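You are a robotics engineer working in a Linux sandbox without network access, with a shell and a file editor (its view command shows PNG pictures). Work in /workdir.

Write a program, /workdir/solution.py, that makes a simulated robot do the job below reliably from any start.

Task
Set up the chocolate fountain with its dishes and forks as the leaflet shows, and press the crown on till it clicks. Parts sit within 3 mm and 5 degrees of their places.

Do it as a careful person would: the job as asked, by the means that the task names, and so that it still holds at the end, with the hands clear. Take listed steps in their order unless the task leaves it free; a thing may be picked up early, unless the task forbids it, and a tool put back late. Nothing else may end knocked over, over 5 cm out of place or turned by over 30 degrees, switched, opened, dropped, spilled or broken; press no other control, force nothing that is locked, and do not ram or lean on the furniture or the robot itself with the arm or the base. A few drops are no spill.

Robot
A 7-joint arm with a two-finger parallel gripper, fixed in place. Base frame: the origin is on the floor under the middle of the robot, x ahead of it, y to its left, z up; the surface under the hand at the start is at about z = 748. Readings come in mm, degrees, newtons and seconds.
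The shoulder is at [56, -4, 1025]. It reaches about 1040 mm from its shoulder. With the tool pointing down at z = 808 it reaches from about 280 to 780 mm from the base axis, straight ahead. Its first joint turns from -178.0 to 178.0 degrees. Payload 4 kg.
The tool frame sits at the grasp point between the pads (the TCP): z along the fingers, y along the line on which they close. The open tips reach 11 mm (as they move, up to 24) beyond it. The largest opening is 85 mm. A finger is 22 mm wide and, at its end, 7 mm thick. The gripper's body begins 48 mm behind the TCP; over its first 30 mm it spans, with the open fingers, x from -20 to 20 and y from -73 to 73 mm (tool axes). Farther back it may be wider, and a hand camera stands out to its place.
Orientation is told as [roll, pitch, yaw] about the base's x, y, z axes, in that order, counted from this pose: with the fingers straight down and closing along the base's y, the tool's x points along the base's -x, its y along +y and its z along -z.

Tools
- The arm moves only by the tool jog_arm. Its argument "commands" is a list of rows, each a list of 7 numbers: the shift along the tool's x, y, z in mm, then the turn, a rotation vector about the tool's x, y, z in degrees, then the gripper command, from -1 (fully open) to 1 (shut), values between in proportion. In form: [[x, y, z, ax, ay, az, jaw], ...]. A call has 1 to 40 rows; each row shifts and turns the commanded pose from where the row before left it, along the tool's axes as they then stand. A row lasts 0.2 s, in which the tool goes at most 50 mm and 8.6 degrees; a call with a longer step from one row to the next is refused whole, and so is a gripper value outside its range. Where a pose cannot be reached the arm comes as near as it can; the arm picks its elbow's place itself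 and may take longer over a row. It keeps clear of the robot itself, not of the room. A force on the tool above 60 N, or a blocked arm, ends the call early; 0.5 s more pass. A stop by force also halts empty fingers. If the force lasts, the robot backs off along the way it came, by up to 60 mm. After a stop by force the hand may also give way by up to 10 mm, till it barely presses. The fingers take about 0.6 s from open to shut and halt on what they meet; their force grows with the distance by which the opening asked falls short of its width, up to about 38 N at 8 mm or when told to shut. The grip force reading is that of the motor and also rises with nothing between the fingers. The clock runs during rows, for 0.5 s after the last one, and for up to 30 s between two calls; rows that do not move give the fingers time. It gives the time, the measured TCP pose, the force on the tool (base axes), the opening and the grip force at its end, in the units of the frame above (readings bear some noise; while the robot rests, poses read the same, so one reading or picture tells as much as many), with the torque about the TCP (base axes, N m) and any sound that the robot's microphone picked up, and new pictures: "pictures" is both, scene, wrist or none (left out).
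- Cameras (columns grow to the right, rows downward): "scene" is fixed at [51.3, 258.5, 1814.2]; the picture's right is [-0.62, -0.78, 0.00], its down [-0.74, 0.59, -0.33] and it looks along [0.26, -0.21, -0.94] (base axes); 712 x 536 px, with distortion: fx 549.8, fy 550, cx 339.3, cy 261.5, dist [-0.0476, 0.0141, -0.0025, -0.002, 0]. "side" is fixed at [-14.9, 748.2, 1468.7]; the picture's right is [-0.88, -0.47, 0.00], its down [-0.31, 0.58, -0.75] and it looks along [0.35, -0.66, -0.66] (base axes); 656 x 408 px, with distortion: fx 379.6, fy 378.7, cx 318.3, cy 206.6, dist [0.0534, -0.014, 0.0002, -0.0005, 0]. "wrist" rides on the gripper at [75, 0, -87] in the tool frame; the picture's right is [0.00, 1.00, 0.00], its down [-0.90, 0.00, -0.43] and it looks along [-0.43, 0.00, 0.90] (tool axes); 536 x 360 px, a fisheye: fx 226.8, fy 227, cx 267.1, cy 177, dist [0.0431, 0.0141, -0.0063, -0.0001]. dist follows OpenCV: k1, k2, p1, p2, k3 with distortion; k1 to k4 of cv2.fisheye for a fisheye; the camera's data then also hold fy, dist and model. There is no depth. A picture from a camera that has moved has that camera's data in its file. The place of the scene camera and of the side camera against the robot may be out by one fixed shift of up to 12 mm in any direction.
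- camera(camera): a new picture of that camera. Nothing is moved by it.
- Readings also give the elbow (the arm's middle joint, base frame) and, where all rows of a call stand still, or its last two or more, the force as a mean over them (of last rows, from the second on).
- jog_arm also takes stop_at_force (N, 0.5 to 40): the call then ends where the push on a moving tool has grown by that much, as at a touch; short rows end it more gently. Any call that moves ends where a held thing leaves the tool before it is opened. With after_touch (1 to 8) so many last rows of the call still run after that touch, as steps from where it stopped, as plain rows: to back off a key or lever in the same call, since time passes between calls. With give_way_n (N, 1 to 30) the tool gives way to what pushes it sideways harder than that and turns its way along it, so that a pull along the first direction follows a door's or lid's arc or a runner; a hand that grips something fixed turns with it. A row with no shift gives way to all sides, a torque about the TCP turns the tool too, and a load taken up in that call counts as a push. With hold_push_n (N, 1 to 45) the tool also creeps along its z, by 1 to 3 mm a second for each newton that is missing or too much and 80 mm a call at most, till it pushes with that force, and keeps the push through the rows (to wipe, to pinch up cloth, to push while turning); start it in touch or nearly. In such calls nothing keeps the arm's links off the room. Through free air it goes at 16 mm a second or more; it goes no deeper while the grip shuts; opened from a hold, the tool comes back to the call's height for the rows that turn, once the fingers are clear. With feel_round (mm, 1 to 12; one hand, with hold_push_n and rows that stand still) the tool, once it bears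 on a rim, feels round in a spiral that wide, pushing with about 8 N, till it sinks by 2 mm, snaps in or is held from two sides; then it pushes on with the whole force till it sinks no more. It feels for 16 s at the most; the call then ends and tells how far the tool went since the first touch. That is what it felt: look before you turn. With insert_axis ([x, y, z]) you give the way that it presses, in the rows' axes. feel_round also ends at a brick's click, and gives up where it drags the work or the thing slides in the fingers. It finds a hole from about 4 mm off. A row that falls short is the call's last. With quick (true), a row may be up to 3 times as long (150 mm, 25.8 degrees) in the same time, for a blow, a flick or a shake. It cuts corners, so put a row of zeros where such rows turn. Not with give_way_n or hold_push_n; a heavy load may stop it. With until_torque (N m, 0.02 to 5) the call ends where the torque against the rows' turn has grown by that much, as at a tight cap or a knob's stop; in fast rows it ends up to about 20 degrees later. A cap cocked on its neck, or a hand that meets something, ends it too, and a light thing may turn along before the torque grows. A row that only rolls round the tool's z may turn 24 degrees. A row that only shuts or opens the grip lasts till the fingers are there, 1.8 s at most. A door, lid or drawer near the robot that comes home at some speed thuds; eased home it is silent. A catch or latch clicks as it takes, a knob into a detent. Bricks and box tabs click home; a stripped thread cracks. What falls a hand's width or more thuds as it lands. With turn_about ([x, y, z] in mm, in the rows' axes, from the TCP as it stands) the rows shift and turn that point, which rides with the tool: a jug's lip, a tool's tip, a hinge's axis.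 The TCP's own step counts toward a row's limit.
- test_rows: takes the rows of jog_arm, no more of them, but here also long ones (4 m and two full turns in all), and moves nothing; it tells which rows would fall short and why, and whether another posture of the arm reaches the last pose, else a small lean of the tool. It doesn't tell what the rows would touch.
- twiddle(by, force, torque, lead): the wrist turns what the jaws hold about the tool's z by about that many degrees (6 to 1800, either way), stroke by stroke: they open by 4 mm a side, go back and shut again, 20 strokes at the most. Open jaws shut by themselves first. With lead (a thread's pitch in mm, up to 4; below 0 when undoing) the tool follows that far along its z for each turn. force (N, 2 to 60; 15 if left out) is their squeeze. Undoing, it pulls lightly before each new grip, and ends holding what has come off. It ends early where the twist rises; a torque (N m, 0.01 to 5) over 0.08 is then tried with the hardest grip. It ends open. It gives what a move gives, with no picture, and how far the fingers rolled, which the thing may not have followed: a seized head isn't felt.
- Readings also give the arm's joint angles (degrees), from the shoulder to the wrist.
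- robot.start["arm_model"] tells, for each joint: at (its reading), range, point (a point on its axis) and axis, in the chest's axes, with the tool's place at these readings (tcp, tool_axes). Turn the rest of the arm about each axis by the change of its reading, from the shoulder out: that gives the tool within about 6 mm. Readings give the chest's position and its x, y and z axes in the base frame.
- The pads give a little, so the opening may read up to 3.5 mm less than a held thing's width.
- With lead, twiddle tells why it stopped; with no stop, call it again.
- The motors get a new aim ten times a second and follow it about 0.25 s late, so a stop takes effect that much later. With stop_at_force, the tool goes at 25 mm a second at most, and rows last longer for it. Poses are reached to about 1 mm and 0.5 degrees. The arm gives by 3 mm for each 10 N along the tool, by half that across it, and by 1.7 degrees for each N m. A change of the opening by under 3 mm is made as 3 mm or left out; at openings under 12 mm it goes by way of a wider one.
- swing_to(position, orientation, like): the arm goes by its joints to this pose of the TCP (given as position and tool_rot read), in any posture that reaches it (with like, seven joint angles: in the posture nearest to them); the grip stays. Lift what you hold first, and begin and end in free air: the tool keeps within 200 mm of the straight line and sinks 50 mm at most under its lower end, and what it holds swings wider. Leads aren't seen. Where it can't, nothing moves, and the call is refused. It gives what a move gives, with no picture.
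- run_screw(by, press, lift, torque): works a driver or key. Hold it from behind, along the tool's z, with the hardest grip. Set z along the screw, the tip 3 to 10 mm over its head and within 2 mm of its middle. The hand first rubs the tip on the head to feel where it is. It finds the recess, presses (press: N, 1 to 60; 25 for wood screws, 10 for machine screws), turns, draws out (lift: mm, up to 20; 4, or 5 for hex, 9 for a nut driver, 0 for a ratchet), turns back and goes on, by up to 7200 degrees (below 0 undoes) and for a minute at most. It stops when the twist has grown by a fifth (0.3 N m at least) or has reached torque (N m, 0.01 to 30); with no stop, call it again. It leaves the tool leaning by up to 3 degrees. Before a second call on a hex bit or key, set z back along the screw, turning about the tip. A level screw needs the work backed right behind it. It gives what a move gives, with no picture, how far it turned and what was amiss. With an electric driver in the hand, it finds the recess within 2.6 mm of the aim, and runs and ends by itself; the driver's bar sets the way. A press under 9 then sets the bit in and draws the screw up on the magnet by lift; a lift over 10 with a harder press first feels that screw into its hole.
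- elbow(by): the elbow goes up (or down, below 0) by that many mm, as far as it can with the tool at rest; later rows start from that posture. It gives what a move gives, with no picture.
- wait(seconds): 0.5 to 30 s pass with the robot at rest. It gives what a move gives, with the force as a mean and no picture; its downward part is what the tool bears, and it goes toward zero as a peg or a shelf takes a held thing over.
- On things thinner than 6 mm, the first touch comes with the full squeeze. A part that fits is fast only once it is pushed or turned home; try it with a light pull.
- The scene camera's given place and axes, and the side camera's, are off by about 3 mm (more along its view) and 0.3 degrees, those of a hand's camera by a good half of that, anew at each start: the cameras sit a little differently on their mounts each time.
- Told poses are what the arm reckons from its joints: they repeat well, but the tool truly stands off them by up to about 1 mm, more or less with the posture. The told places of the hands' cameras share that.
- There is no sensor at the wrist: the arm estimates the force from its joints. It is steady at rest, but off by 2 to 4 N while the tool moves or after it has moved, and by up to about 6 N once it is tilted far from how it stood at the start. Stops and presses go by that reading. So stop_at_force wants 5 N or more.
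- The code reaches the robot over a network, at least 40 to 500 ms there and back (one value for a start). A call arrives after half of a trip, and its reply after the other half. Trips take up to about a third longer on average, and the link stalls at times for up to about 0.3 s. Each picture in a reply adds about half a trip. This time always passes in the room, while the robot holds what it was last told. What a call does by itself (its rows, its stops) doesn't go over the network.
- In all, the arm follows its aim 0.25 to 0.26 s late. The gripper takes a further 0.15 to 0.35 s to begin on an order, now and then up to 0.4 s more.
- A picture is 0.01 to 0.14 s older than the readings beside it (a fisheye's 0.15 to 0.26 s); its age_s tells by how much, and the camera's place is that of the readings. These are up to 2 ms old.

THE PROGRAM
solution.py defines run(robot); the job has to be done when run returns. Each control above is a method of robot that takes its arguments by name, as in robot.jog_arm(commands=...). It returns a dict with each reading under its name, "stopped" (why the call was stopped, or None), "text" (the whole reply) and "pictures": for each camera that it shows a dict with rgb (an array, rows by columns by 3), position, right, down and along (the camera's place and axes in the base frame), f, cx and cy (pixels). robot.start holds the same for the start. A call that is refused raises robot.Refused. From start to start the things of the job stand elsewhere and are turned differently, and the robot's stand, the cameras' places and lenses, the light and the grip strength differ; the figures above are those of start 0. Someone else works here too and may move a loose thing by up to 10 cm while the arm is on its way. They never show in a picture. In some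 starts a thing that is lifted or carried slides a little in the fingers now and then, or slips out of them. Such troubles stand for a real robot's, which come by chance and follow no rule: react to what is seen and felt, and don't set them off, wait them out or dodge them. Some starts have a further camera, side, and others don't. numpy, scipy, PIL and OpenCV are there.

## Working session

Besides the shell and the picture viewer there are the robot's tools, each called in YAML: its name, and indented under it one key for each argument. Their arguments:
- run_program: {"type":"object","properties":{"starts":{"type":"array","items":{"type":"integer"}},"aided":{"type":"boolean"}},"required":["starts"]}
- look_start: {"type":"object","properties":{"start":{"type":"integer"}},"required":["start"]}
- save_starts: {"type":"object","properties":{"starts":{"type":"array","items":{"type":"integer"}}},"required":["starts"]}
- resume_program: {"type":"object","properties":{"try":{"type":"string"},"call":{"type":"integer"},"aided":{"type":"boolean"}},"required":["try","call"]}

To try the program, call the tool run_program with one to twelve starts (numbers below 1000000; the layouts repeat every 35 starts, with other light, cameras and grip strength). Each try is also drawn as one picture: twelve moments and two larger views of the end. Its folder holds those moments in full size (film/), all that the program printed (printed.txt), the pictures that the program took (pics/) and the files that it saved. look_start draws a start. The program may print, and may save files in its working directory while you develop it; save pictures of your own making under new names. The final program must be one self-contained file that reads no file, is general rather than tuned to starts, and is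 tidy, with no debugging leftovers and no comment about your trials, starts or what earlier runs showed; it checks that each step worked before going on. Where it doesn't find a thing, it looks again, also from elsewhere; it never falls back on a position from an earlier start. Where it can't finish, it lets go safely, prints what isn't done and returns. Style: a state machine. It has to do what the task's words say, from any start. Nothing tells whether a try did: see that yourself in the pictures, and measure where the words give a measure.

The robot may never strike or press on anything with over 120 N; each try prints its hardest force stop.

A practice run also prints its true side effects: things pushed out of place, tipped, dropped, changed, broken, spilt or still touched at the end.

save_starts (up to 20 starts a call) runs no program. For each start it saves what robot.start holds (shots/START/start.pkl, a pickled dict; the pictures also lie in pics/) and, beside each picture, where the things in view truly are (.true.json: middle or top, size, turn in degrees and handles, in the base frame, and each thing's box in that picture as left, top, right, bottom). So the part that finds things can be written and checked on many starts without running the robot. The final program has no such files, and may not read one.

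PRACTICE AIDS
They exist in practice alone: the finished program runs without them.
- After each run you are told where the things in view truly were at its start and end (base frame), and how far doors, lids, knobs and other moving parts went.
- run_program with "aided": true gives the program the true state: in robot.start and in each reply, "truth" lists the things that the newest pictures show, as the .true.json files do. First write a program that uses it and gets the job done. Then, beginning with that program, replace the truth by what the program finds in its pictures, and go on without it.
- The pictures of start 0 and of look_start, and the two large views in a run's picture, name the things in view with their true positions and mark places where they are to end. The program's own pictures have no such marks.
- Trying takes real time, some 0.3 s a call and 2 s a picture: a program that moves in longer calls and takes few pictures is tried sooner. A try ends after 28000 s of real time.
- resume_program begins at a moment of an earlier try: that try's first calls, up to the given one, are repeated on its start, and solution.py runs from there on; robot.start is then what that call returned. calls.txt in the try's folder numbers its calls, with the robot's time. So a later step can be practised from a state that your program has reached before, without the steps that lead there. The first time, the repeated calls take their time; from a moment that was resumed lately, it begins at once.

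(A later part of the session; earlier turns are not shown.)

```bash
cd /workdir; sed -n 20,105p src/p3_vision.py; cat src/p4_plan.py
```

```text
        gain = 0.5 / np.sqrt(cv2.GaussianBlur(channels[..., 0], (0, 0), 5)[..., None] + 0.03)
        self.slope_x = gain * cv2.Scharr(channels, -1, 1, 0, scale=1 / 32)
        self.slope_y = gain * cv2.Scharr(channels, -1, 0, 1, scale=1 / 32)
        self.hsv = cv2.cvtColor(self.rgb / 255, cv2.COLOR_RGB2HSV)
        self.edge_maps, self.tint_maps = None, {}
        self.remount(mount)

    def remount(self, mount):
        """Corrects the camera's told place by the mount's shift and turn, and masks the hand."""
        self.camera = self.told.carrying(Pose(mount[:3], rotation(mount[3:])))
        self.mask = np.zeros(self.rgb.shape[:2], np.uint8)
        cv2.circle(self.mask, self.centre.astype(int).tolist(), int(self.size[0] * 0.47), 1, -1)
        self.mask[:3] = self.mask[-3:] = 0
        for block in hand_blocks(self.opening):
            self.cover(self.tool.world((block[:, None] + block).reshape(-1, 3) / 2))

    def cover(self, points):
        """Masks a convex thing that stands in the way."""
        outline = cv2.convexHull(self.project(points).round().astype(np.int32))
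        cv2.fillConvexPoly(self.mask, outline, 0)
        cv2.polylines(self.mask, [outline], True, 0, 2)

    def behind(self, solids):
        """This view with the solids masked, for looking at what lies round them."""
        view = copy.copy(self)
        view.mask, view.edge_maps, view.tint_maps = self.mask.copy(), None, {}
        for shape, pose in solids:
            view.cover(pose.world(shape.hull))
        return view

    def project(self, points, camera=None):
        local = (camera or self.camera).local(points)
        off_axis = np.hypot(local[..., 0], local[..., 1]) + 1e-9
        angle = np.minimum(np.arctan2(off_axis, local[..., 2]), 1.6)
        scale = angle * np.polyval([*self.distortion[::-1], 1], angle * angle) / off_axis
        return local[..., :2] * scale[..., None] * self.focal + self.centre

    def point_at_height(self, pixel, z):
        flat = (pixel - self.centre) / self.focal
        radius = np.linalg.norm(flat) + 1e-9
        angles = np.linspace(0, 1.5, 200)
        angle = np.interp(radius, angles * np.polyval([*self.distortion[::-1], 1], angles ** 2), angles)
        ray = self.camera.turn @ [*(flat / radius * np.sin(angle)), np.cos(angle)]
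        return self.camera.origin + ray * (z - self.camera.origin[2]) / min(ray[2], -0.05)

    def cells(self, pixels):
        cells = np.clip(np.rint(pixels).astype(int), 0, self.size - 1)
        return cells[..., 1], cells[..., 0]

    def shows(self, pixels):
        return self.mask[self.cells(pixels)] > 0

    def outline(self, shape, pose):
        """Points of the shape's edges, with their pixels, their normals in the picture and weights."""
        points, directions, weights = shape.contours(pose.local(self.camera.origin))
        points, directions = pose.world(points), directions @ pose.turn.T
        pixels = self.project(points)
        along = self.project(points + 0.1 * directions) - pixels
        weights = weights * np.linalg.norm(np.cross(directions, unit(points - self.camera.origin)), axis=1)
        return points, pixels, unit(along[:, ::-1] * [1, -1]), weights

    @staticmethod
    def plainness(contrast):
        contrast = np.maximum(contrast - 0.003, 0)
        return contrast / (contrast + 0.012)

    def edges_across(self, pixels, normals, reach):
        """Offsets along the normals, and for each pixel how plain an edge lies at each offset."""
        offsets = np.arange(-reach, reach + 0.01, 0.25)
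        spots = (pixels[:, None] + normals[:, None] * offsets[:, None]).astype(np.float32)
        dx, dy = (cv2.remap(slope, spots, None, cv2.INTER_CUBIC) for slope in (self.slope_x, self.slope_y))
        nx, ny = normals[:, 0, None, None], normals[:, 1, None, None]
        step, skew = np.linalg.norm(dx * nx + dy * ny, axis=2), np.linalg.norm(dy * nx - dx * ny, axis=2)
        peak = (step >= np.roll(step, 1, 1)) & (step > np.roll(step, -1, 1)) & self.shows(spots)
        peak[:, [0, -1]] = False
        return offsets, peak * self.plainness(step - 1.3 * skew)

    def tinted(self, tint):
        if tint not in self.tint_maps:
            self.tint_maps[tint] = np.where(self.mask > 0, tint.likeness(self.hsv), 0.6)
        return self.tint_maps[tint]

    def nearby_edges(self):
        """For each direction of the normal, a map of how plain an edge lies within two pixels."""
        if self.edge_maps is None:
            xx, yy = (self.slope_x ** 2).sum(2), (self.slope_y ** 2).sum(2)

# ---------------------------------------------------------------- what is where

class Table:
    """What is known of the things on the table."""

    def __init__(self):
        self.tray = None
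        self.loose = {}    # part: its pose where it was last seen
        self.placed = {}   # part: its pose in the tray's frame
        self.stands = {}   # fork: the pose of the tube that it came in
        self.spots = {}    # part: a flat place where it was seen standing

    def note(self, part, pose):
        self.loose[part] = pose
        if pose.tilt < 1 and not self.over_tray(pose.origin, part.shape.radius):
            if part.shape is FORK:
                self.stands[part] = pose
            elif part.stands_free:
                self.spots.setdefault(part, pose.origin)

    def over_tray(self, point, margin=0.0):
        x, y, _ = self.tray.local(point)
        low, high = TRAY.CORNERS.min(0) - margin, TRAY.CORNERS.max(0) + margin
        return low[0] < x < high[0] and low[1] < y < high[1]

    def seat(self, part):
        """Where the part is to end; a part that goes onto another is centred on that one."""
        place = np.array(part.seat, float)
        carrier = PART_NAMED.get(part.centred_on)
        if carrier in self.placed:
            place[:2] = self.placed[carrier].world([0, 0, carrier.shape.height])[:2]
        return Pose(self.tray.world(place))

    def assembled(self, without=None):
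        return [(part.shape, self.tray.carrying(pose)) for part, pose in self.placed.items() if part is not without]

    def solids(self, without=None):
        if self.tray is None:
            return []
        return ([(shape, self.tray.carrying(Pose(place))) for shape, place in TRAY.members if shape is not TRAY.RECESS]
                + self.assembled(without) + [(FORK_STAND, pose) for pose in self.stands.values()]
                + [(part.shape, pose) for part, pose in self.loose.items() if part is not without])

    def clearance(self, points, without=None):
        """How near the points come to any known thing."""
        low, high, nearest = points.min(0), points.max(0), float(RoundShape.MARGIN)
        for shape, pose in self.solids(without):
            middle = pose.world(shape.middle)
            if np.linalg.norm(middle - np.clip(middle, low, high)) < np.hypot(shape.radius, shape.height / 2) + nearest:
                nearest = min(nearest, shape.distance(pose.local(points)))
        return nearest

    def possible(self, part, pose):
        """Whether the part could be lying there: on something, and not inside another thing."""
        lowest = pose.world(part.shape.hull)[:, 2].min() - TABLE_Z
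        middle = pose.world(part.shape.middle)
        if not -6 < lowest < (205 if self.over_tray(middle) else 22):
            return False
        for shape, other in self.solids(part):
            if shape is FORK_STAND or other.tilt > 45 or pose.tilt > 45 or lowest > 30:
                continue
            if flat_distance(middle, other.world(shape.middle)) < 0.65 * (shape.radius + part.shape.radius):
                return False
        return True


# ---------------------------------------------------------------- planning

@dataclass
class Plan:
    """How a part is taken, and whether it then goes to its seat or is first set down upright at a spot."""
    lean: float
    spin: float
    opening: float
    spot: np.ndarray = None


def tool_for(pose, spin, hold):
    """The tool's pose when the held part is in `pose`, with the hand turned by `spin` about the part's axis."""
    turn = pose.turn @ rotation([0, 0, spin]) @ hold.turn.T
    return Pose(pose.origin - turn @ hold.origin, turn)


def way_up(tool):
    """Upward, but along the pads' faces."""
    closing = tool.turn[:, 1]
    return unit(UP - closing * closing[2])


class Planner:
    """Chooses poses of the hand that the arm reaches and that keep clear of the things."""

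    SPINS = np.arange(-180, 180, 7.5)

    def __init__(self, model, table):
        self.model, self.table = model, table

    def awkwardness(self, tool):
        _, lean, roll = hand_angles(tool.turn)
        twist = self.model.twist(tool)
        if abs(twist) > 150 or abs(roll) > 35 or abs(lean) > 68:
            return np.inf
        return (twist / 70) ** 2 + (roll / 20) ** 2 + (max(abs(lean) - 35, 0) / 15) ** 2

    def tightness(self, part, tool, opening, floor, rise):
        """The cost of going down to the tool's pose with the fingers at this opening, and up again."""
        up = way_up(tool)
        opened, shut = (tool.world(hand_points(width)) for width in (opening, part.grip_width))
        if min(opened[:, 2].min(), shut[:, 2].min()) < floor + 0.5:
            return np.inf
        room = self.table.clearance(np.vstack([shut] + [opened + up * step for step in (0, 12, 25, 45, 70, 100)]), part)
        if room < 1.5 or not self.model.reaches(tool, tool.shifted(up * rise)):
            return np.inf
        return (max(14 - room, 0) / 5) ** 2

    @staticmethod
    def cheapest(options, extra_cost):
        """The (cost, option) that is cheapest once its extra cost, which is slow to reckon, is added."""
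        best = (np.inf, None)
        for cost, option in sorted(options, key=lambda item: item[0]):
            if cost >= best[0]:
                break
            best = min(best, (cost + extra_cost(option), option), key=lambda item: item[0])
        return best

    def release_opening(self, part):
        return part.grip_width + 10

    def placing(self, part, hold, spot=None):
        """The cost of putting the part, so held, on its seat or on the spot, and the hand's spin for it."""
        target = self.table.seat(part) if spot is None else Pose(spot)
        floor = TABLE_Z + TRAY.TOP if spot is None else spot[2]
        rise = max(part.entry - part.seat[2] + 20, 70) if spot is None else 70
        return self.cheapest(
            [(self.awkwardness(tool_for(target, spin, hold)), spin) for spin in self.SPINS],
            lambda spin: self.tightness(part, tool_for(target, spin, hold), self.release_opening(part), floor, rise))

    def free_spots(self, part):
        ring = circle(part.shape.radius, 15, 24)[0]
        return [spot for owner, spot in self.table.spots.items()
                if owner.shape.radius >= part.shape.radius
                and self.table.clearance(np.vstack([spot + share * ring for share in (0.3, 0.7, 1)]), part) > 12]

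    def delivery(self, part, lean):
        """The cost of going on with the part held at this lean, and the spot where it is set down, if any."""
        best, least, most = part.leans
        hold, ways = part.hold(lean), [(np.inf, None)]
        if least <= lean <= most:
            ways.append((((lean - best) / 15) ** 2 + self.placing(part, hold)[0], None))
        if part.stands_free and self.table.loose[part].tilt > 1 and ways[-1][0] > 12:
            ways += [(12 + self.placing(part, hold, spot)[0], spot) for spot in self.free_spots(part)]
        return min(ways, key=lambda way: way[0])

    def taking(self, part, avoided):
        """The best plan for the part where it lies, unlike those to be avoided; None if there is none."""
        pose, deliveries, options = self.table.loose[part], {}, []
        floor = pose.world(part.shape.hull)[:, 2].min() - 0.5
        for lean in range(-65, 66, 5):
            for spin in self.SPINS:
                cost = self.awkwardness(tool_for(pose, spin, part.hold(lean))) + min(((lean - part.leans[0]) / 15) ** 2, 12)
                cost += sum(3 for plan in avoided if abs(wrapped(plan.spin - spin)) < 20)
                options += [(cost + (8 - margin) / 3, Plan(lean, spin, min(part.grip_width + 2 * margin, 85)))
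                            for margin in (8, 4.5)]

        def extra_cost(plan):
            if plan.lean not in deliveries:
                deliveries[plan.lean] = self.delivery(part, plan.lean)
            cost, plan.spot = deliveries[plan.lean]
            if cost == np.inf:
                return cost
            tool = tool_for(pose, plan.spin, part.hold(plan.lean))
            cost -= min(((plan.lean - part.leans[0]) / 15) ** 2, 12)
            return cost + self.tightness(part, tool, plan.opening, floor, 110)

        return self.cheapest(options, extra_cost)[1]

    def viewpoint(self, target, distance, side=0.0, twist=0.0, lean=15.0):
        """A tool pose that has the target near the picture's middle, `side` degrees to its right."""
        hand = hand_points(85)
        sight = unit(np.array([-0.36, np.tan(np.radians(side)), 0.93]))
        for farther in range(0, 200, 20):
            for change in (0, -10, 10, -20, 20, -35, 30):
                turn = hand_axes(self.model.bearing(target) + twist, lean + change)
                tool = Pose(target - turn @ ((distance + farther) * sight + CAMERA_IN_TOOL), turn)
                points = tool.world(hand)
                if points[:, 2].min() > TABLE_Z + 75 and self.table.clearance(points) > 22 and self.model.reaches(tool):
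                    return tool
        return None

    def route(self, start, end, points, lowest, without=None):
        """Up, round the column and down again, with the points (tool frame) clear of things and above `lowest`."""
        base = max(start.origin[2], end.origin[2])
        for height in base + np.arange(0, 300, 15):
            arc = self.model.arc(start.at_height(height), end.at_height(height))
            swept = np.vstack([pose.world(points) for pose in [start.at_height(height), *arc]])
            if swept[:, 2].min() >= lowest and self.table.clearance(swept, without) > 18:
                break
        return [start.at_height(height), *arc, end]
```

```bash
cd /workdir; cat src/p5_job.py; cat dev/trace.py
```

```text
# ---------------------------------------------------------------- the job

class State(Enum):
    FIND_TRAY = auto()
    SURVEY = auto()
    NEXT_PART = auto()
    FIND_PART = auto()
    TAKE = auto()
    CARRY = auto()
    SET_DOWN = auto()
    INSERT = auto()
    CHECK = auto()
    PRESS_CROWN = auto()
    FINAL_CHECK = auto()
    LEAVE_PART = auto()
    FINISH = auto()
    DONE = auto()


PART_SEEN, TRAY_SEEN = 0.36, 0.36
MOST_ATTEMPTS = 8
CROWN_PART = PART_NAMED["crown"]
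SURVEY_ORDER = (BASIN, LARGE_TIER, MIDDLE_TIER, SMALL_TIER, TOWER, DISH, FORK, CROWN, AUGER)


class Job:
    """Each state is a method of the same name that does its step, checks it, and names the next state."""

    def __init__(self, robot):
        self.robot = robot
        self.arm = Arm(robot)
        self.table = Table()
        self.planner = Planner(self.arm.model, self.table)
        self.mount = np.zeros(6)
        self.attempts = dict.fromkeys(PARTS, 0)
        self.left_out = set()
        self.clicked = False
        self.part = self.plan = self.hold = self.spin = None
        self.failed_plans = []
        self.part_views = []

    def run(self):
        state = State.FIND_TRAY
        while state is not State.DONE:
            try:
                state = getattr(self, state.name.lower())()
            except self.robot.Refused as refusal:
                print(f"A call was refused during {state.name}: {refusal}")
                self.arm.aim = self.arm.pose
                state = State.DONE if state is State.FINISH else State.FINISH

    # moving and looking

    def holding(self):
        return self.hold is not None and abs(self.arm.opening - self.part.grip_width) < 6

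    def travel(self, goal):
        """Takes the hand, and what it holds, over everything to the goal."""
        arm, points, lowest = self.arm, hand_points(self.arm.opening), TABLE_Z + 60
        if self.hold is not None:
            points = np.vstack([points, self.hold.world(self.part.shape.hull)])
        elif flat_distance(arm.pose.origin, goal.origin) > 200:
            lowest = TABLE_Z + 165
        for _ in range(4):
            route = self.planner.route(arm.aim, goal, points, lowest)
            if arm.follow(route, step=40 if self.hold is None else 25):
                return True
            if self.hold is not None and not self.holding():
                return False
            if self.hold is None and not arm.reply["stopped"]:
                self.ease_elbow()
        return False

    def ease_elbow(self):
        """Puts the arm back in its usual posture, high over the table."""
        arm = self.arm
        high = arm.aim.at_height(max(arm.aim.origin[2], TABLE_Z + 290))
        arm.move(high)
        bearing = arm.model.bearing(high.origin)
        radius = np.clip(arm.model.radius(high.origin), 380, 600)
        arm.swing(Pose(arm.model.column + radius * heading(bearing) + (TABLE_Z + 330) * UP, hand_axes(bearing, 15)))

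    def look(self):
        picture = self.robot.camera(camera="wrist")["pictures"]["wrist"]
        return View(picture, self.arm.pose, self.arm.opening, self.mount)

    def views_of(self, target, distance, directions):
        """Pictures of the target, one for each (side, twist, lean) from which it can be looked at."""
        if self.arm.opening < 80:
            self.arm.grip(85)
        views = []
        for direction in directions:
            pose = self.planner.viewpoint(target, distance, *direction)
            if pose is not None and self.travel(pose):
                views.append(self.look())
        return views

    def part_pictures(self, part, pose):
        shape = part.shape
        return self.views_of(pose.world(shape.middle), 150 + shape.height / 2 + shape.radius / 2,
                             [(20, 0, 12), (-20, 0, 12)])

    def update_tray(self, views):
        """Measures the tray anew, wherever it has been moved to; tells whether it shows."""
        table = self.table
        held = [] if self.hold is None else [(self.part.shape, views[0].tool.carrying(self.hold))]
        clear = [view.behind(held + table.assembled()) for view in views]
        pose = fit(TRAY, table.tray, clear, level(1.5, 0.7, 0.3))
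        score = agreement(TRAY, pose, clear)
        if score < TRAY_SEEN:
            clear = [view.behind(held) for view in views]
            yaws = azimuth(table.tray.turn[:, 0]) + np.arange(-32, 33, 4)
            _, pose = search_tray(clear, tiles(table.tray.at_height(TABLE_Z).origin, 115), yaws)
            known, table.tray = table.tray, pose
            score = agreement(TRAY, pose, [view.behind(table.assembled()) for view in clear])
            table.tray = known
        if score >= TRAY_SEEN:
            table.tray = pose
        return score >= TRAY_SEEN

    def survey_views(self):
        return [view for y in (450, 300, 150, 0, -150, -300, -450)
                for view in self.views_of(self.table.tray.world([-70, y, 20]), 330, [(0, 0, 12)])]

    def table_tiles(self):
        tray, model = self.table.tray, self.arm.model
        return [place for place in tiles(tray.at_height(TABLE_Z).origin, 700)
                if -340 < tray.local(place)[0] < 190 and abs(tray.local(place)[1]) < 600
                and 200 < model.radius(place) < 930]

    def search(self, part, views, places, stances):
        guesses = scan_parts([part], views, places, stances)[part]
        return pick_out(part, guesses, views, self.table.possible)

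    def let_go(self):
        """Opens the fingers and takes them up past the part."""
        arm, part = self.arm, self.part
        arm.grip(self.planner.release_opening(part))
        top = max(part.entry - part.seat[2], 0) + part.shape.height - part.grip_band[0] + 20
        self.hold = None
        arm.move(arm.aim.shifted(way_up(arm.aim) * top), step=15)

    def lost(self):
        print(f"The {self.part.name} has left the fingers.")
        self.table.loose[self.part] = self.arm.pose.carrying(self.hold)
        self.hold = None
        self.arm.move(self.arm.aim.shifted(40 * UP))
        return State.FIND_PART

    def look_while_holding(self):
        """Measures how the part sits in the fingers; gives the picture."""
        view = self.look()
        _, self.hold = measure_held(self.part, self.hold, view)
        return view

    # the states

    def find_tray(self):
        arm, model = self.arm, self.arm.model
        start = model.bearing(arm.pose.origin)
        for bearing in (30, 70, -10, start, -50, 110, 45, 0):
            arm.swing(Pose(model.column + 420 * heading(bearing) + (TABLE_Z + 380) * UP, hand_axes(bearing, 20)))
            view = self.look()
            score, tray = search_tray([view], drum_spots(view), np.arange(0, 360, 4))
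            if score < TRAY_SEEN - 0.06:
                continue
            self.table.tray = tray
            for _ in range(3):
                views = self.views_of(self.table.tray.world([-20, 0, 60]), 220, [(0, -60, 5), (0, 0, 35), (0, 60, 5)])
                trays = [self.table.tray for view in views if self.update_tray([view])]
                if len(trays) == 3 and all(flat_distance(tray.origin, trays[0].origin) < 12 for tray in trays):
                    self.table.tray, self.mount = calibrate(views, trays)
                    return State.SURVEY
        print("The fountain's base is not to be seen.")
        return State.FINISH

    def survey(self):
        views, places = self.survey_views(), self.table_tiles()
        self.update_tray(clearest(views, self.table.tray.origin, 2))
        for shape in SURVEY_ORDER:
            parts = [part for part in PARTS if part.shape is shape]
            guesses = scan_parts(parts, views, places, standing(parts[0]))
            for part in parts:
                score, pose = pick_out(part, guesses[part], views, self.table.possible)
                if score > PART_SEEN - 0.05:
                    self.table.note(part, pose)
        return State.NEXT_PART

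    def next_part(self):
        if CROWN_PART in self.table.placed and not self.clicked and CROWN_PART not in self.left_out:
            return State.PRESS_CROWN
        waiting = [part for part in PARTS if part not in self.table.placed and part not in self.left_out]
        if not waiting:
            return State.FINAL_CHECK
        self.part, self.failed_plans = waiting[0], []
        if abs(self.arm.reply["joint angles"][2]) > 15:
            self.ease_elbow()
        return State.FIND_PART

    def find_part(self):
        part, table = self.part, self.table
        self.attempts[part] += 1
        if self.attempts[part] > MOST_ATTEMPTS:
            return State.LEAVE_PART
        guess = table.loose.get(part)
        if guess is not None:
            views = self.part_pictures(part, guess)
            score, pose = measure(part, guess, views) if len(views) > 1 else (0, None)
            if score > PART_SEEN and table.possible(part, pose):
                table.note(part, pose)
                self.part_views = views
                return State.TAKE
            below = guess.world(part.shape.middle) * [1, 1, 0] + TABLE_Z * UP
            views += self.views_of(below + 20 * UP, 300, [(-15, 0, 15), (15, 0, 15)])
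            del table.loose[part]
            score, pose = self.search(part, views, tiles(below, 150), standing(part) + fallen(part))
        if guess is None or score <= PART_SEEN:
            score, pose = self.search(part, self.survey_views(), self.table_tiles(), standing(part) + fallen(part))
        if score > PART_SEEN - 0.08:
            table.loose[part] = pose
        return State.FIND_PART

    def take(self):
        arm, part, table = self.arm, self.part, self.table
        plan = self.plan = self.planner.taking(part, self.failed_plans)
        if plan is None:
            print(f"The {part.name} cannot be gripped where it lies.")
            return State.FIND_PART
        pose, hold = table.loose[part], part.hold(plan.lean)
        tool = tool_for(pose, plan.spin, hold)
        up = way_up(tool)
        rise = ((pose.world(part.shape.hull) - tool.world([0, 0, fingertip_reach(plan.opening)])) @ up).max() + 16
        arm.grip(plan.opening)
        if not self.travel(tool.shifted(up * rise)):
            self.failed_plans.append(plan)
            return State.FIND_PART
        view = self.look()
        _, seen = measure(part, pose, self.part_views + [view])
        if likeness(part, seen, [view]) < 0.7 * PART_SEEN or angle_between(seen.axis, pose.axis) > 8:
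            return State.FIND_PART
        seen = Pose(seen.origin, rotation(np.degrees(np.cross(pose.axis, seen.axis))) @ pose.turn)
        tool = tool_for(seen, plan.spin, hold)
        arm.settle(tool.shifted(up * rise))
        arm.feel_to(tool)
        if np.linalg.norm(arm.pose.origin - tool.origin) < 4:
            at_grip = arm.pose
            arm.grip(0)
            self.hold = at_grip.relative(seen.carrying(Pose(np.zeros(3), rotation([0, 0, plan.spin]))))
            self.hold.origin[1] = 0
            if self.holding():
                del table.loose[part]
                arm.move(arm.aim.shifted(up * (65 if part.shape is FORK else 30)), step=10)
                return State.CARRY if self.holding() else self.lost()
            self.hold = None
            arm.grip(plan.opening)
        print(f"The fingers missed the {part.name}.")
        self.failed_plans.append(plan)
        arm.move(tool.shifted(up * (rise + 20)), step=15)
        return State.FIND_PART

    def carry(self):
        part, table, spot = self.part, self.table, self.plan.spot
        for _ in range(4):
            cost, self.spin = self.planner.placing(part, self.hold, spot)
            if cost == np.inf:
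                break
            target = table.seat(part).at_height(TABLE_Z + max(part.entry + 14, 65)) if spot is None else Pose(spot + 50 * UP)
            goal = tool_for(target, self.spin, self.hold)
            arrived = self.travel(goal)
            if not self.holding():
                return self.lost()
            view = self.look_while_holding()
            if spot is not None:
                return State.SET_DOWN
            if arrived and self.update_tray([view]):
                if flat_distance(tool_for(table.seat(part), self.spin, self.hold).origin, goal.origin) < 15:
                    return State.INSERT
            else:
                self.arm.move(self.arm.aim.shifted(80 * UP), step=25)
                self.update_tray([self.look()])
        return self.put_aside()

    def put_aside(self):
        """Chooses a spot for a part that cannot go onto its seat as it is held."""
        spots = [(self.planner.placing(self.part, self.hold, spot), spot) for spot in self.planner.free_spots(self.part)]
        (cost, self.spin), self.plan.spot = min(spots + [((np.inf, None), None)], key=lambda item: item[0][0])
        return State.LEAVE_PART if cost == np.inf else State.SET_DOWN

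    def set_down(self):
        arm, part, spot = self.arm, self.part, Pose(self.plan.spot)
        self.travel(tool_for(spot.shifted(25 * UP), self.spin, self.hold))
        arm.feel_to(tool_for(spot.shifted(-20 * UP), self.spin, self.hold), 6)
        if not self.holding():
            return self.lost()
        self.table.loose[part] = spot
        self.let_go()
        return State.FIND_PART

    def insert(self):
        arm, part, table = self.arm, self.part, self.table

        def tool_at(height, offset=np.zeros(3)):
            return tool_for(table.seat(part).at_height(TABLE_Z + height), self.spin, self.hold).shifted(offset)

        def foot_height():
            return arm.pose.carrying(self.hold).origin[2] - TABLE_Z

        arm.feel_to(tool_at(part.entry + 7))
        if self.holding():
            self.update_tray([self.look_while_holding()])
        centre, height, trials = np.zeros(3), part.entry + 5, iter(FEEL_PATTERN)
        offset, deepest = centre, np.inf
        while self.holding() and offset is not None:
            arm.settle(tool_at(height, offset))
            arm.feel_to(tool_at(part.seat[2] - 6, offset))
            reached = foot_height()
            if reached < part.seat[2] + 3:
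                break
            if reached < deepest - 3:
                centre, deepest, trials = offset, reached, iter(FEEL_PATTERN)
            height = reached + 3
            arm.move(tool_at(height, offset))
            offset = next((centre + trial for trial in trials), None)
        if not self.holding():
            return self.lost()
        if offset is None:
            arm.settle(tool_at(height, centre))
            arm.feel_to(tool_at(part.seat[2] - 6, centre), 6)
        self.table.loose[part] = arm.pose.carrying(self.hold)
        self.let_go()
        return State.CHECK

    def seated(self, part, views):
        """The part's pose if the views show it on its seat, else None."""
        seat = self.table.seat(part)
        score, pose = measure(part, seat, views)
        error = pose.world(part.shape.middle) - seat.world(part.shape.middle)
        well = score > 0.7 * PART_SEEN and np.linalg.norm(error[:2]) < 3 and abs(error[2]) < 3.5 and pose.tilt < 5
        return pose if well else None

    def check(self):
        part, table = self.part, self.table
        released = table.loose[part]
        views = self.part_pictures(part, table.seat(part))
        for more in ([], [(0, 50, 5), (0, -50, 5)]):
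            views += self.views_of(table.seat(part).world(part.shape.middle), 200, more)
            table.placed[part] = table.tray.relative(table.seat(part))
            self.update_tray(views)
            pose = self.seated(part, views)
            if pose is not None:
                table.placed[part] = table.tray.relative(pose)
                del table.loose[part]
                print(f"The {part.name} is in place.")
                return State.NEXT_PART
        del table.placed[part]
        table.loose[part] = released
        print(f"The {part.name} is not seated.")
        return State.FIND_PART

    def press_crown(self):
        arm, table = self.arm, self.table
        crown = table.tray.carrying(table.placed[CROWN_PART])
        floor = crown.world([0, 0, 13])
        touching = Pose(floor + fingertip_reach(0) * UP, hand_axes(arm.model.bearing(floor), 0))
        arm.grip(0)
        if self.travel(touching.shifted(30 * UP)) and arm.settle(touching.shifted(16 * UP)):
            arm.feel_to(touching.shifted(-6 * UP), 6)
            for force in (20, 33, 45, 45):
                arm.stay(8, hold_push_n=force)
                self.clicked = "heard" in arm.reply
                if self.clicked:
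                    break
            arm.aim = arm.pose
        for _ in range(3):
            arm.move(touching.shifted(45 * UP), step=15)
            if arm.is_at(touching.shifted(45 * UP)):
                break
        self.attempts[CROWN_PART] += not self.clicked
        if self.attempts[CROWN_PART] > MOST_ATTEMPTS:
            self.left_out.add(CROWN_PART)
        print("The crown has clicked." if self.clicked else "The crown has not clicked.")
        return State.NEXT_PART

    def final_check(self):
        table = self.table
        views = [view for x, y in ((-40, 90), (-110, 0), (-40, -90))
                 for view in self.views_of(table.tray.world([x, y, 50]), 240, [(0, 0, 20)])]
        self.update_tray(views)
        for part in [part for part in table.placed if not part.in_fountain]:
            middle = table.seat(part).world(part.shape.middle)
            if self.seated(part, clearest(views, middle, 2)) is None:
                self.part = part
                table.loose[part] = table.tray.carrying(table.placed.pop(part))
                return State.CHECK
        return State.FINISH

    def leave_part(self):
        """Gives the part up, with the parts of the fountain that go on top of it."""
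        self.put_down_safely()
        self.left_out.add(self.part)
        if self.part.in_fountain:
            self.left_out.update(part for part in PARTS[PARTS.index(self.part):] if part.in_fountain)
        return State.NEXT_PART

    def put_down_safely(self):
        if self.holding():
            self.arm.feel_to(self.arm.aim.at_height(TABLE_Z + 25), 6)
            self.let_go()
        self.hold = None

    def finish(self):
        self.put_down_safely()
        self.arm.grip(85)
        self.ease_elbow()
        undone = [f"the {part.name} is not in place" for part in PARTS if part not in self.table.placed]
        undone += [] if self.clicked else ["the crown has not clicked"]
        print("Not done: " + "; ".join(undone) + "." if undone else "The fountain is set up.")
        return State.DONE


FEEL_PATTERN = [radius * heading(angle) for radius, angles in ((1.2, (0, 180, 90, 270)), (1.9, (45, 225, 135, 315)),
                                                               (2.8, range(0, 360, 45))) for angle in angles]


def run(robot):
    Job(robot).run()


# ---- development tracing
import pickle as _pickle, time as _time, functools as _ft
np.set_printoptions(precision=1, suppress=True, linewidth=200)
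_out = open("trace.txt", "w"); _views = []; _J = []; _calls = [0]; _truth = {}
def _log(*a): print(*a, file=_out, flush=True)
def _fmt(p):
    if p is None: return "None"
    t = _J[0].table.tray
    return f"{t.local(p.origin) + [0,0,t.origin[2]-748] if t else p.origin} tilt {p.tilt:.1f}"
def _true(part):
    for n, t in _truth.items():
        if all(w in n for w in part.name.split()): return t
def _err(part, p):
    t = _true(part)
    if t is None or p is None: return ""
    h = 20.3 if part.shape is DISH else 68 if part.shape is TOWER else part.shape.height / 2
    return f" ERR {p.world([0,0,h]) - t['centre']} truetilt {t['tilt']}"
def _wrap(owner, name, after):
    f = getattr(owner, name) if not isinstance(owner, dict) else owner[name]
    @_ft.wraps(f)
    def g(*a, **k):
        r = f(*a, **k); after(r, *a, **k); return r
    if isinstance(owner, dict): owner[name] = g
    else: setattr(owner, name, g)
_init = Job.__init__
def _init2(self, robot):
    _J.append(self); _init(self, robot)
Job.__init__ = _init2
def _look(self):
    d = self.robot.camera(camera="wrist"); _calls[0] += 1; picture = d["pictures"]["wrist"]
    _truth.clear(); _truth.update({t["name"]: t for t in d.get("truth") or []})
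    t = self.table
    _views.append(dict(tag=_calls[0], pic={k: (cv2.imencode(".png", v)[1] if k == "rgb" else v) for k, v in picture.items()}, truth=d.get("truth"), position=self.arm.pose.origin, axes=self.arm.pose.turn, opening=self.arm.opening,
        mount=self.mount, part=self.part and self.part.name, hold=self.hold and (self.hold.origin.copy(), self.hold.turn), tray=t.tray and (t.tray.origin, t.tray.turn),
        loose={p.name: (q.origin, q.turn) for p, q in t.loose.items()}, placed={p.name: (q.origin, q.turn) for p, q in t.placed.items()}))
    _log(f"  view {len(_views)-1} call {_calls[0]}")
    return View(picture, self.arm.pose, self.arm.opening, self.mount)
Job.look = _look
def _jog(r, self, rows, **o):
    _calls[0] += 1; d = self.reply
    extra = {k: v for k, v in d.items() if k not in ("stopped", "text", "time", "position", "tool_rot", "force", "ft_torque", "opening", "gripper_force", "joint angles", "elbow", "chest position", "chest axes", "pictures", "truth", "mean force", "joints allow a turn about the tool's z of") and not k.startswith("stopped in")}
    if d["stopped"] or extra or o: _log(f"  jog {_calls[0]} {o} {_fmt(self.pose)} F {d['force']} w {d['opening']} {(d['stopped'] or '')[:60]} {extra or ''}")
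_wrap(Arm, "jog", _jog)
def _swing(r, self, p): _calls[0] += 1; _log(f"  swing {_calls[0]} {r}")
_wrap(Arm, "swing", _swing)
def _follow(r, self, poses, **o):
    if not r and not self.reply["stopped"]: _log("  SHORT", _fmt(self.pose), "goal", _fmt(poses[-1]), self.reply["joint angles"], self.reply["text"].split("\n")[-1][:200])
_wrap(Arm, "follow", _follow)
_wrap(Arm, "grip", lambda r, self, w: w == 0 and _log("  grip", self.opening, self.reply["gripper_force"]))
for _s in State:
    if _s is not State.DONE:
        _wrap(Job, _s.name.lower(), lambda r, self, _s=_s: _log(f"{_s.name} {self.part.name if self.part else ''} -> {r.name} t={self.arm.reply['time']:.0f} call {_calls[0]} cpu {_time.process_time():.0f} J3 {self.arm.reply['joint angles'][2]}"))
_depth = [0]
_pick_out = pick_out
def pick_out(part, *a):
    _depth[0] += 1; r = _pick_out(part, *a); _depth[0] -= 1
    _log(f"  search {part.name} {r[0]:.2f} {_fmt(r[1])}{_err(part, r[1])}"); return r
_wrap(globals(), "measure", lambda r, part, g, v: _depth[0] or _log(f"  measure {r[0]:.2f} {np.array([likeness(part, r[1], [x]) * 100 for x in v]).round()} {_fmt(r[1])}{_err(part, r[1])}"))
_wrap(globals(), "measure_held", lambda r, part, h, v: _log(f"  held {r[0]:.2f} foot change {h.local(r[1].origin)} swing {angle_between(h.axis, r[1].axis):.1f}{_err(part, v.tool.carrying(r[1]))}"))
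def _tray(r, self, views):
    t = _truth.get("chocolate fountain base"); p = self.table.tray
    held = [] if self.hold is None else [(self.part.shape, views[0].tool.carrying(self.hold))]
    _log(f"  tray {r} {agreement(TRAY, p, [v.behind(held + self.table.assembled()) for v in views]):.2f} {p.origin} {azimuth(p.turn[:,0]):.1f}" + (f" ERR {p.world([-40,0,38]) - t['centre']}" if t else ""))
_wrap(Job, "update_tray", _tray)
_wrap(globals(), "calibrate", lambda r, *a: _log("  mount", r[1].round(2).tolist()))
_wrap(Planner, "taking", lambda r, self, part, av: _log("  plan", r, r and hand_angles(tool_for(self.table.loose[part], r.spin, part.hold(r.lean)).turn)))
_print = print
def print(*a, **k):
    if k: _print(*a, **k)
    else:
        _log("##", *a)
        if "is in place" not in a[0] and "has clicked" not in a[0]: _print(*a)
_run = run
def run(robot):
    try: _run(robot)
    finally: _pickle.dump(_views, open("views.pkl", "wb"))
```

```bash
cd /workdir; cat dev/lib.py; ls runs/010*; grep -v "  view" runs/010*/trace.txt | wc -l
```

```text
import pickle,glob,sys,time,json,os
import numpy as np
np.set_printoptions(precision=2,suppress=True,linewidth=170)
for _f in sorted(glob.glob('/workdir/src/p[0-9]_*.py')): exec(compile(open(_f).read(),_f,'exec'))
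def loadviews(f,mount=np.zeros(6)):
    V=pickle.load(open(f,'rb')); out=[]
    for v in V:
        w=View(v['pic'],Pose(v['position'],v['axes']),v['opening'],mount); w.tag=v['tag']; w.truth={t['name']:t for t in v.get('truth') or []}; w.raw=v['pic']['rgb']; out.append(w)
    return out
def logviews(f,mount=np.zeros(6)):
    out=[]
    for d in pickle.load(open(f,'rb')):
        if 'wrist' in (d.get('pictures') or {}):
            R=Rotation.from_euler('xyz',d['tool_rot'],degrees=True).as_matrix()@TOOL_AT_ZERO
            w=View(d['pictures']['wrist'],Pose(np.array(d['position']),R),d['opening'],mount); w.truth={t['name']:t for t in d.get('truth') or []}; w.raw=d['pictures']['wrist']['rgb']; out.append(w)
    return out
def overlay(v,items=(),sc=2,mask=False,box=None):
    im=cv2.resize(v.raw[:,:,::-1],None,fx=sc,fy=sc,interpolation=cv2.INTER_CUBIC)
    if mask:
        cs,_=cv2.findContours(cv2.resize(v.mask,None,fx=sc,fy=sc,interpolation=cv2.INTER_NEAREST),cv2.RETR_LIST,cv2.CHAIN_APPROX_NONE); cv2.drawContours(im,cs,-1,(255,0,255),1)
    for shape,pose in items:
        _,px,_,_=v.outline(shape,pose)
        for u in px[v.shows(px)]: cv2.circle(im,tuple(((u+.5)*sc-.5).round().astype(int).tolist()),1,(0,255,0),-1)
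    if box is not None:
        (x,y),h=box; im=cv2.getRectSubPix(im,(int(2*h*sc),int(2*h*sc)),(float((x+.5)*sc),float((y+.5)*sc)))
    return im
def sheet(ims,cols,out='/workdir/v/m1.jpg',size=None):
    if size: ims=[cv2.resize(i,(size,size),interpolation=cv2.INTER_AREA) for i in ims]
    ims=list(ims)
    while len(ims)%cols: ims.append(ims[0]*0)
    cv2.imwrite(out,np.vstack([np.hstack(ims[i:i+cols]) for i in range(0,len(ims),cols)]),[1,90])
def true_tray(t): 
    R=rotation([0,0,t['yaw']+90]); return Pose(np.array([*t['centre'][:2],748.])+R@[40,0,0],R)
def shape_of(n):
    if 'dish' in n: return DISH
    if 'fork' in n: return FORK
    for k,s in dict(basin=BASIN,auger=AUGER,tower=TOWER,crown=CROWN,large=LARGE_TIER,middle=MIDDLE_TIER,small=SMALL_TIER).items():
        if k in n: return s
def true_mid(n,p):
    "model point that the truth calls the centre"
    return p.world([0,0,{True:20.3}.get('dish' in n, 51 if 'fork' in n else shape_of(n).height/2)])
def tname(part,T):
    w=part.name.split(); return [n for n in T if all(x in n for x in w)][0]
calls.txt
film
film.png
pics
printed.txt
solution.py
trace.txt
views.pkl
374
```

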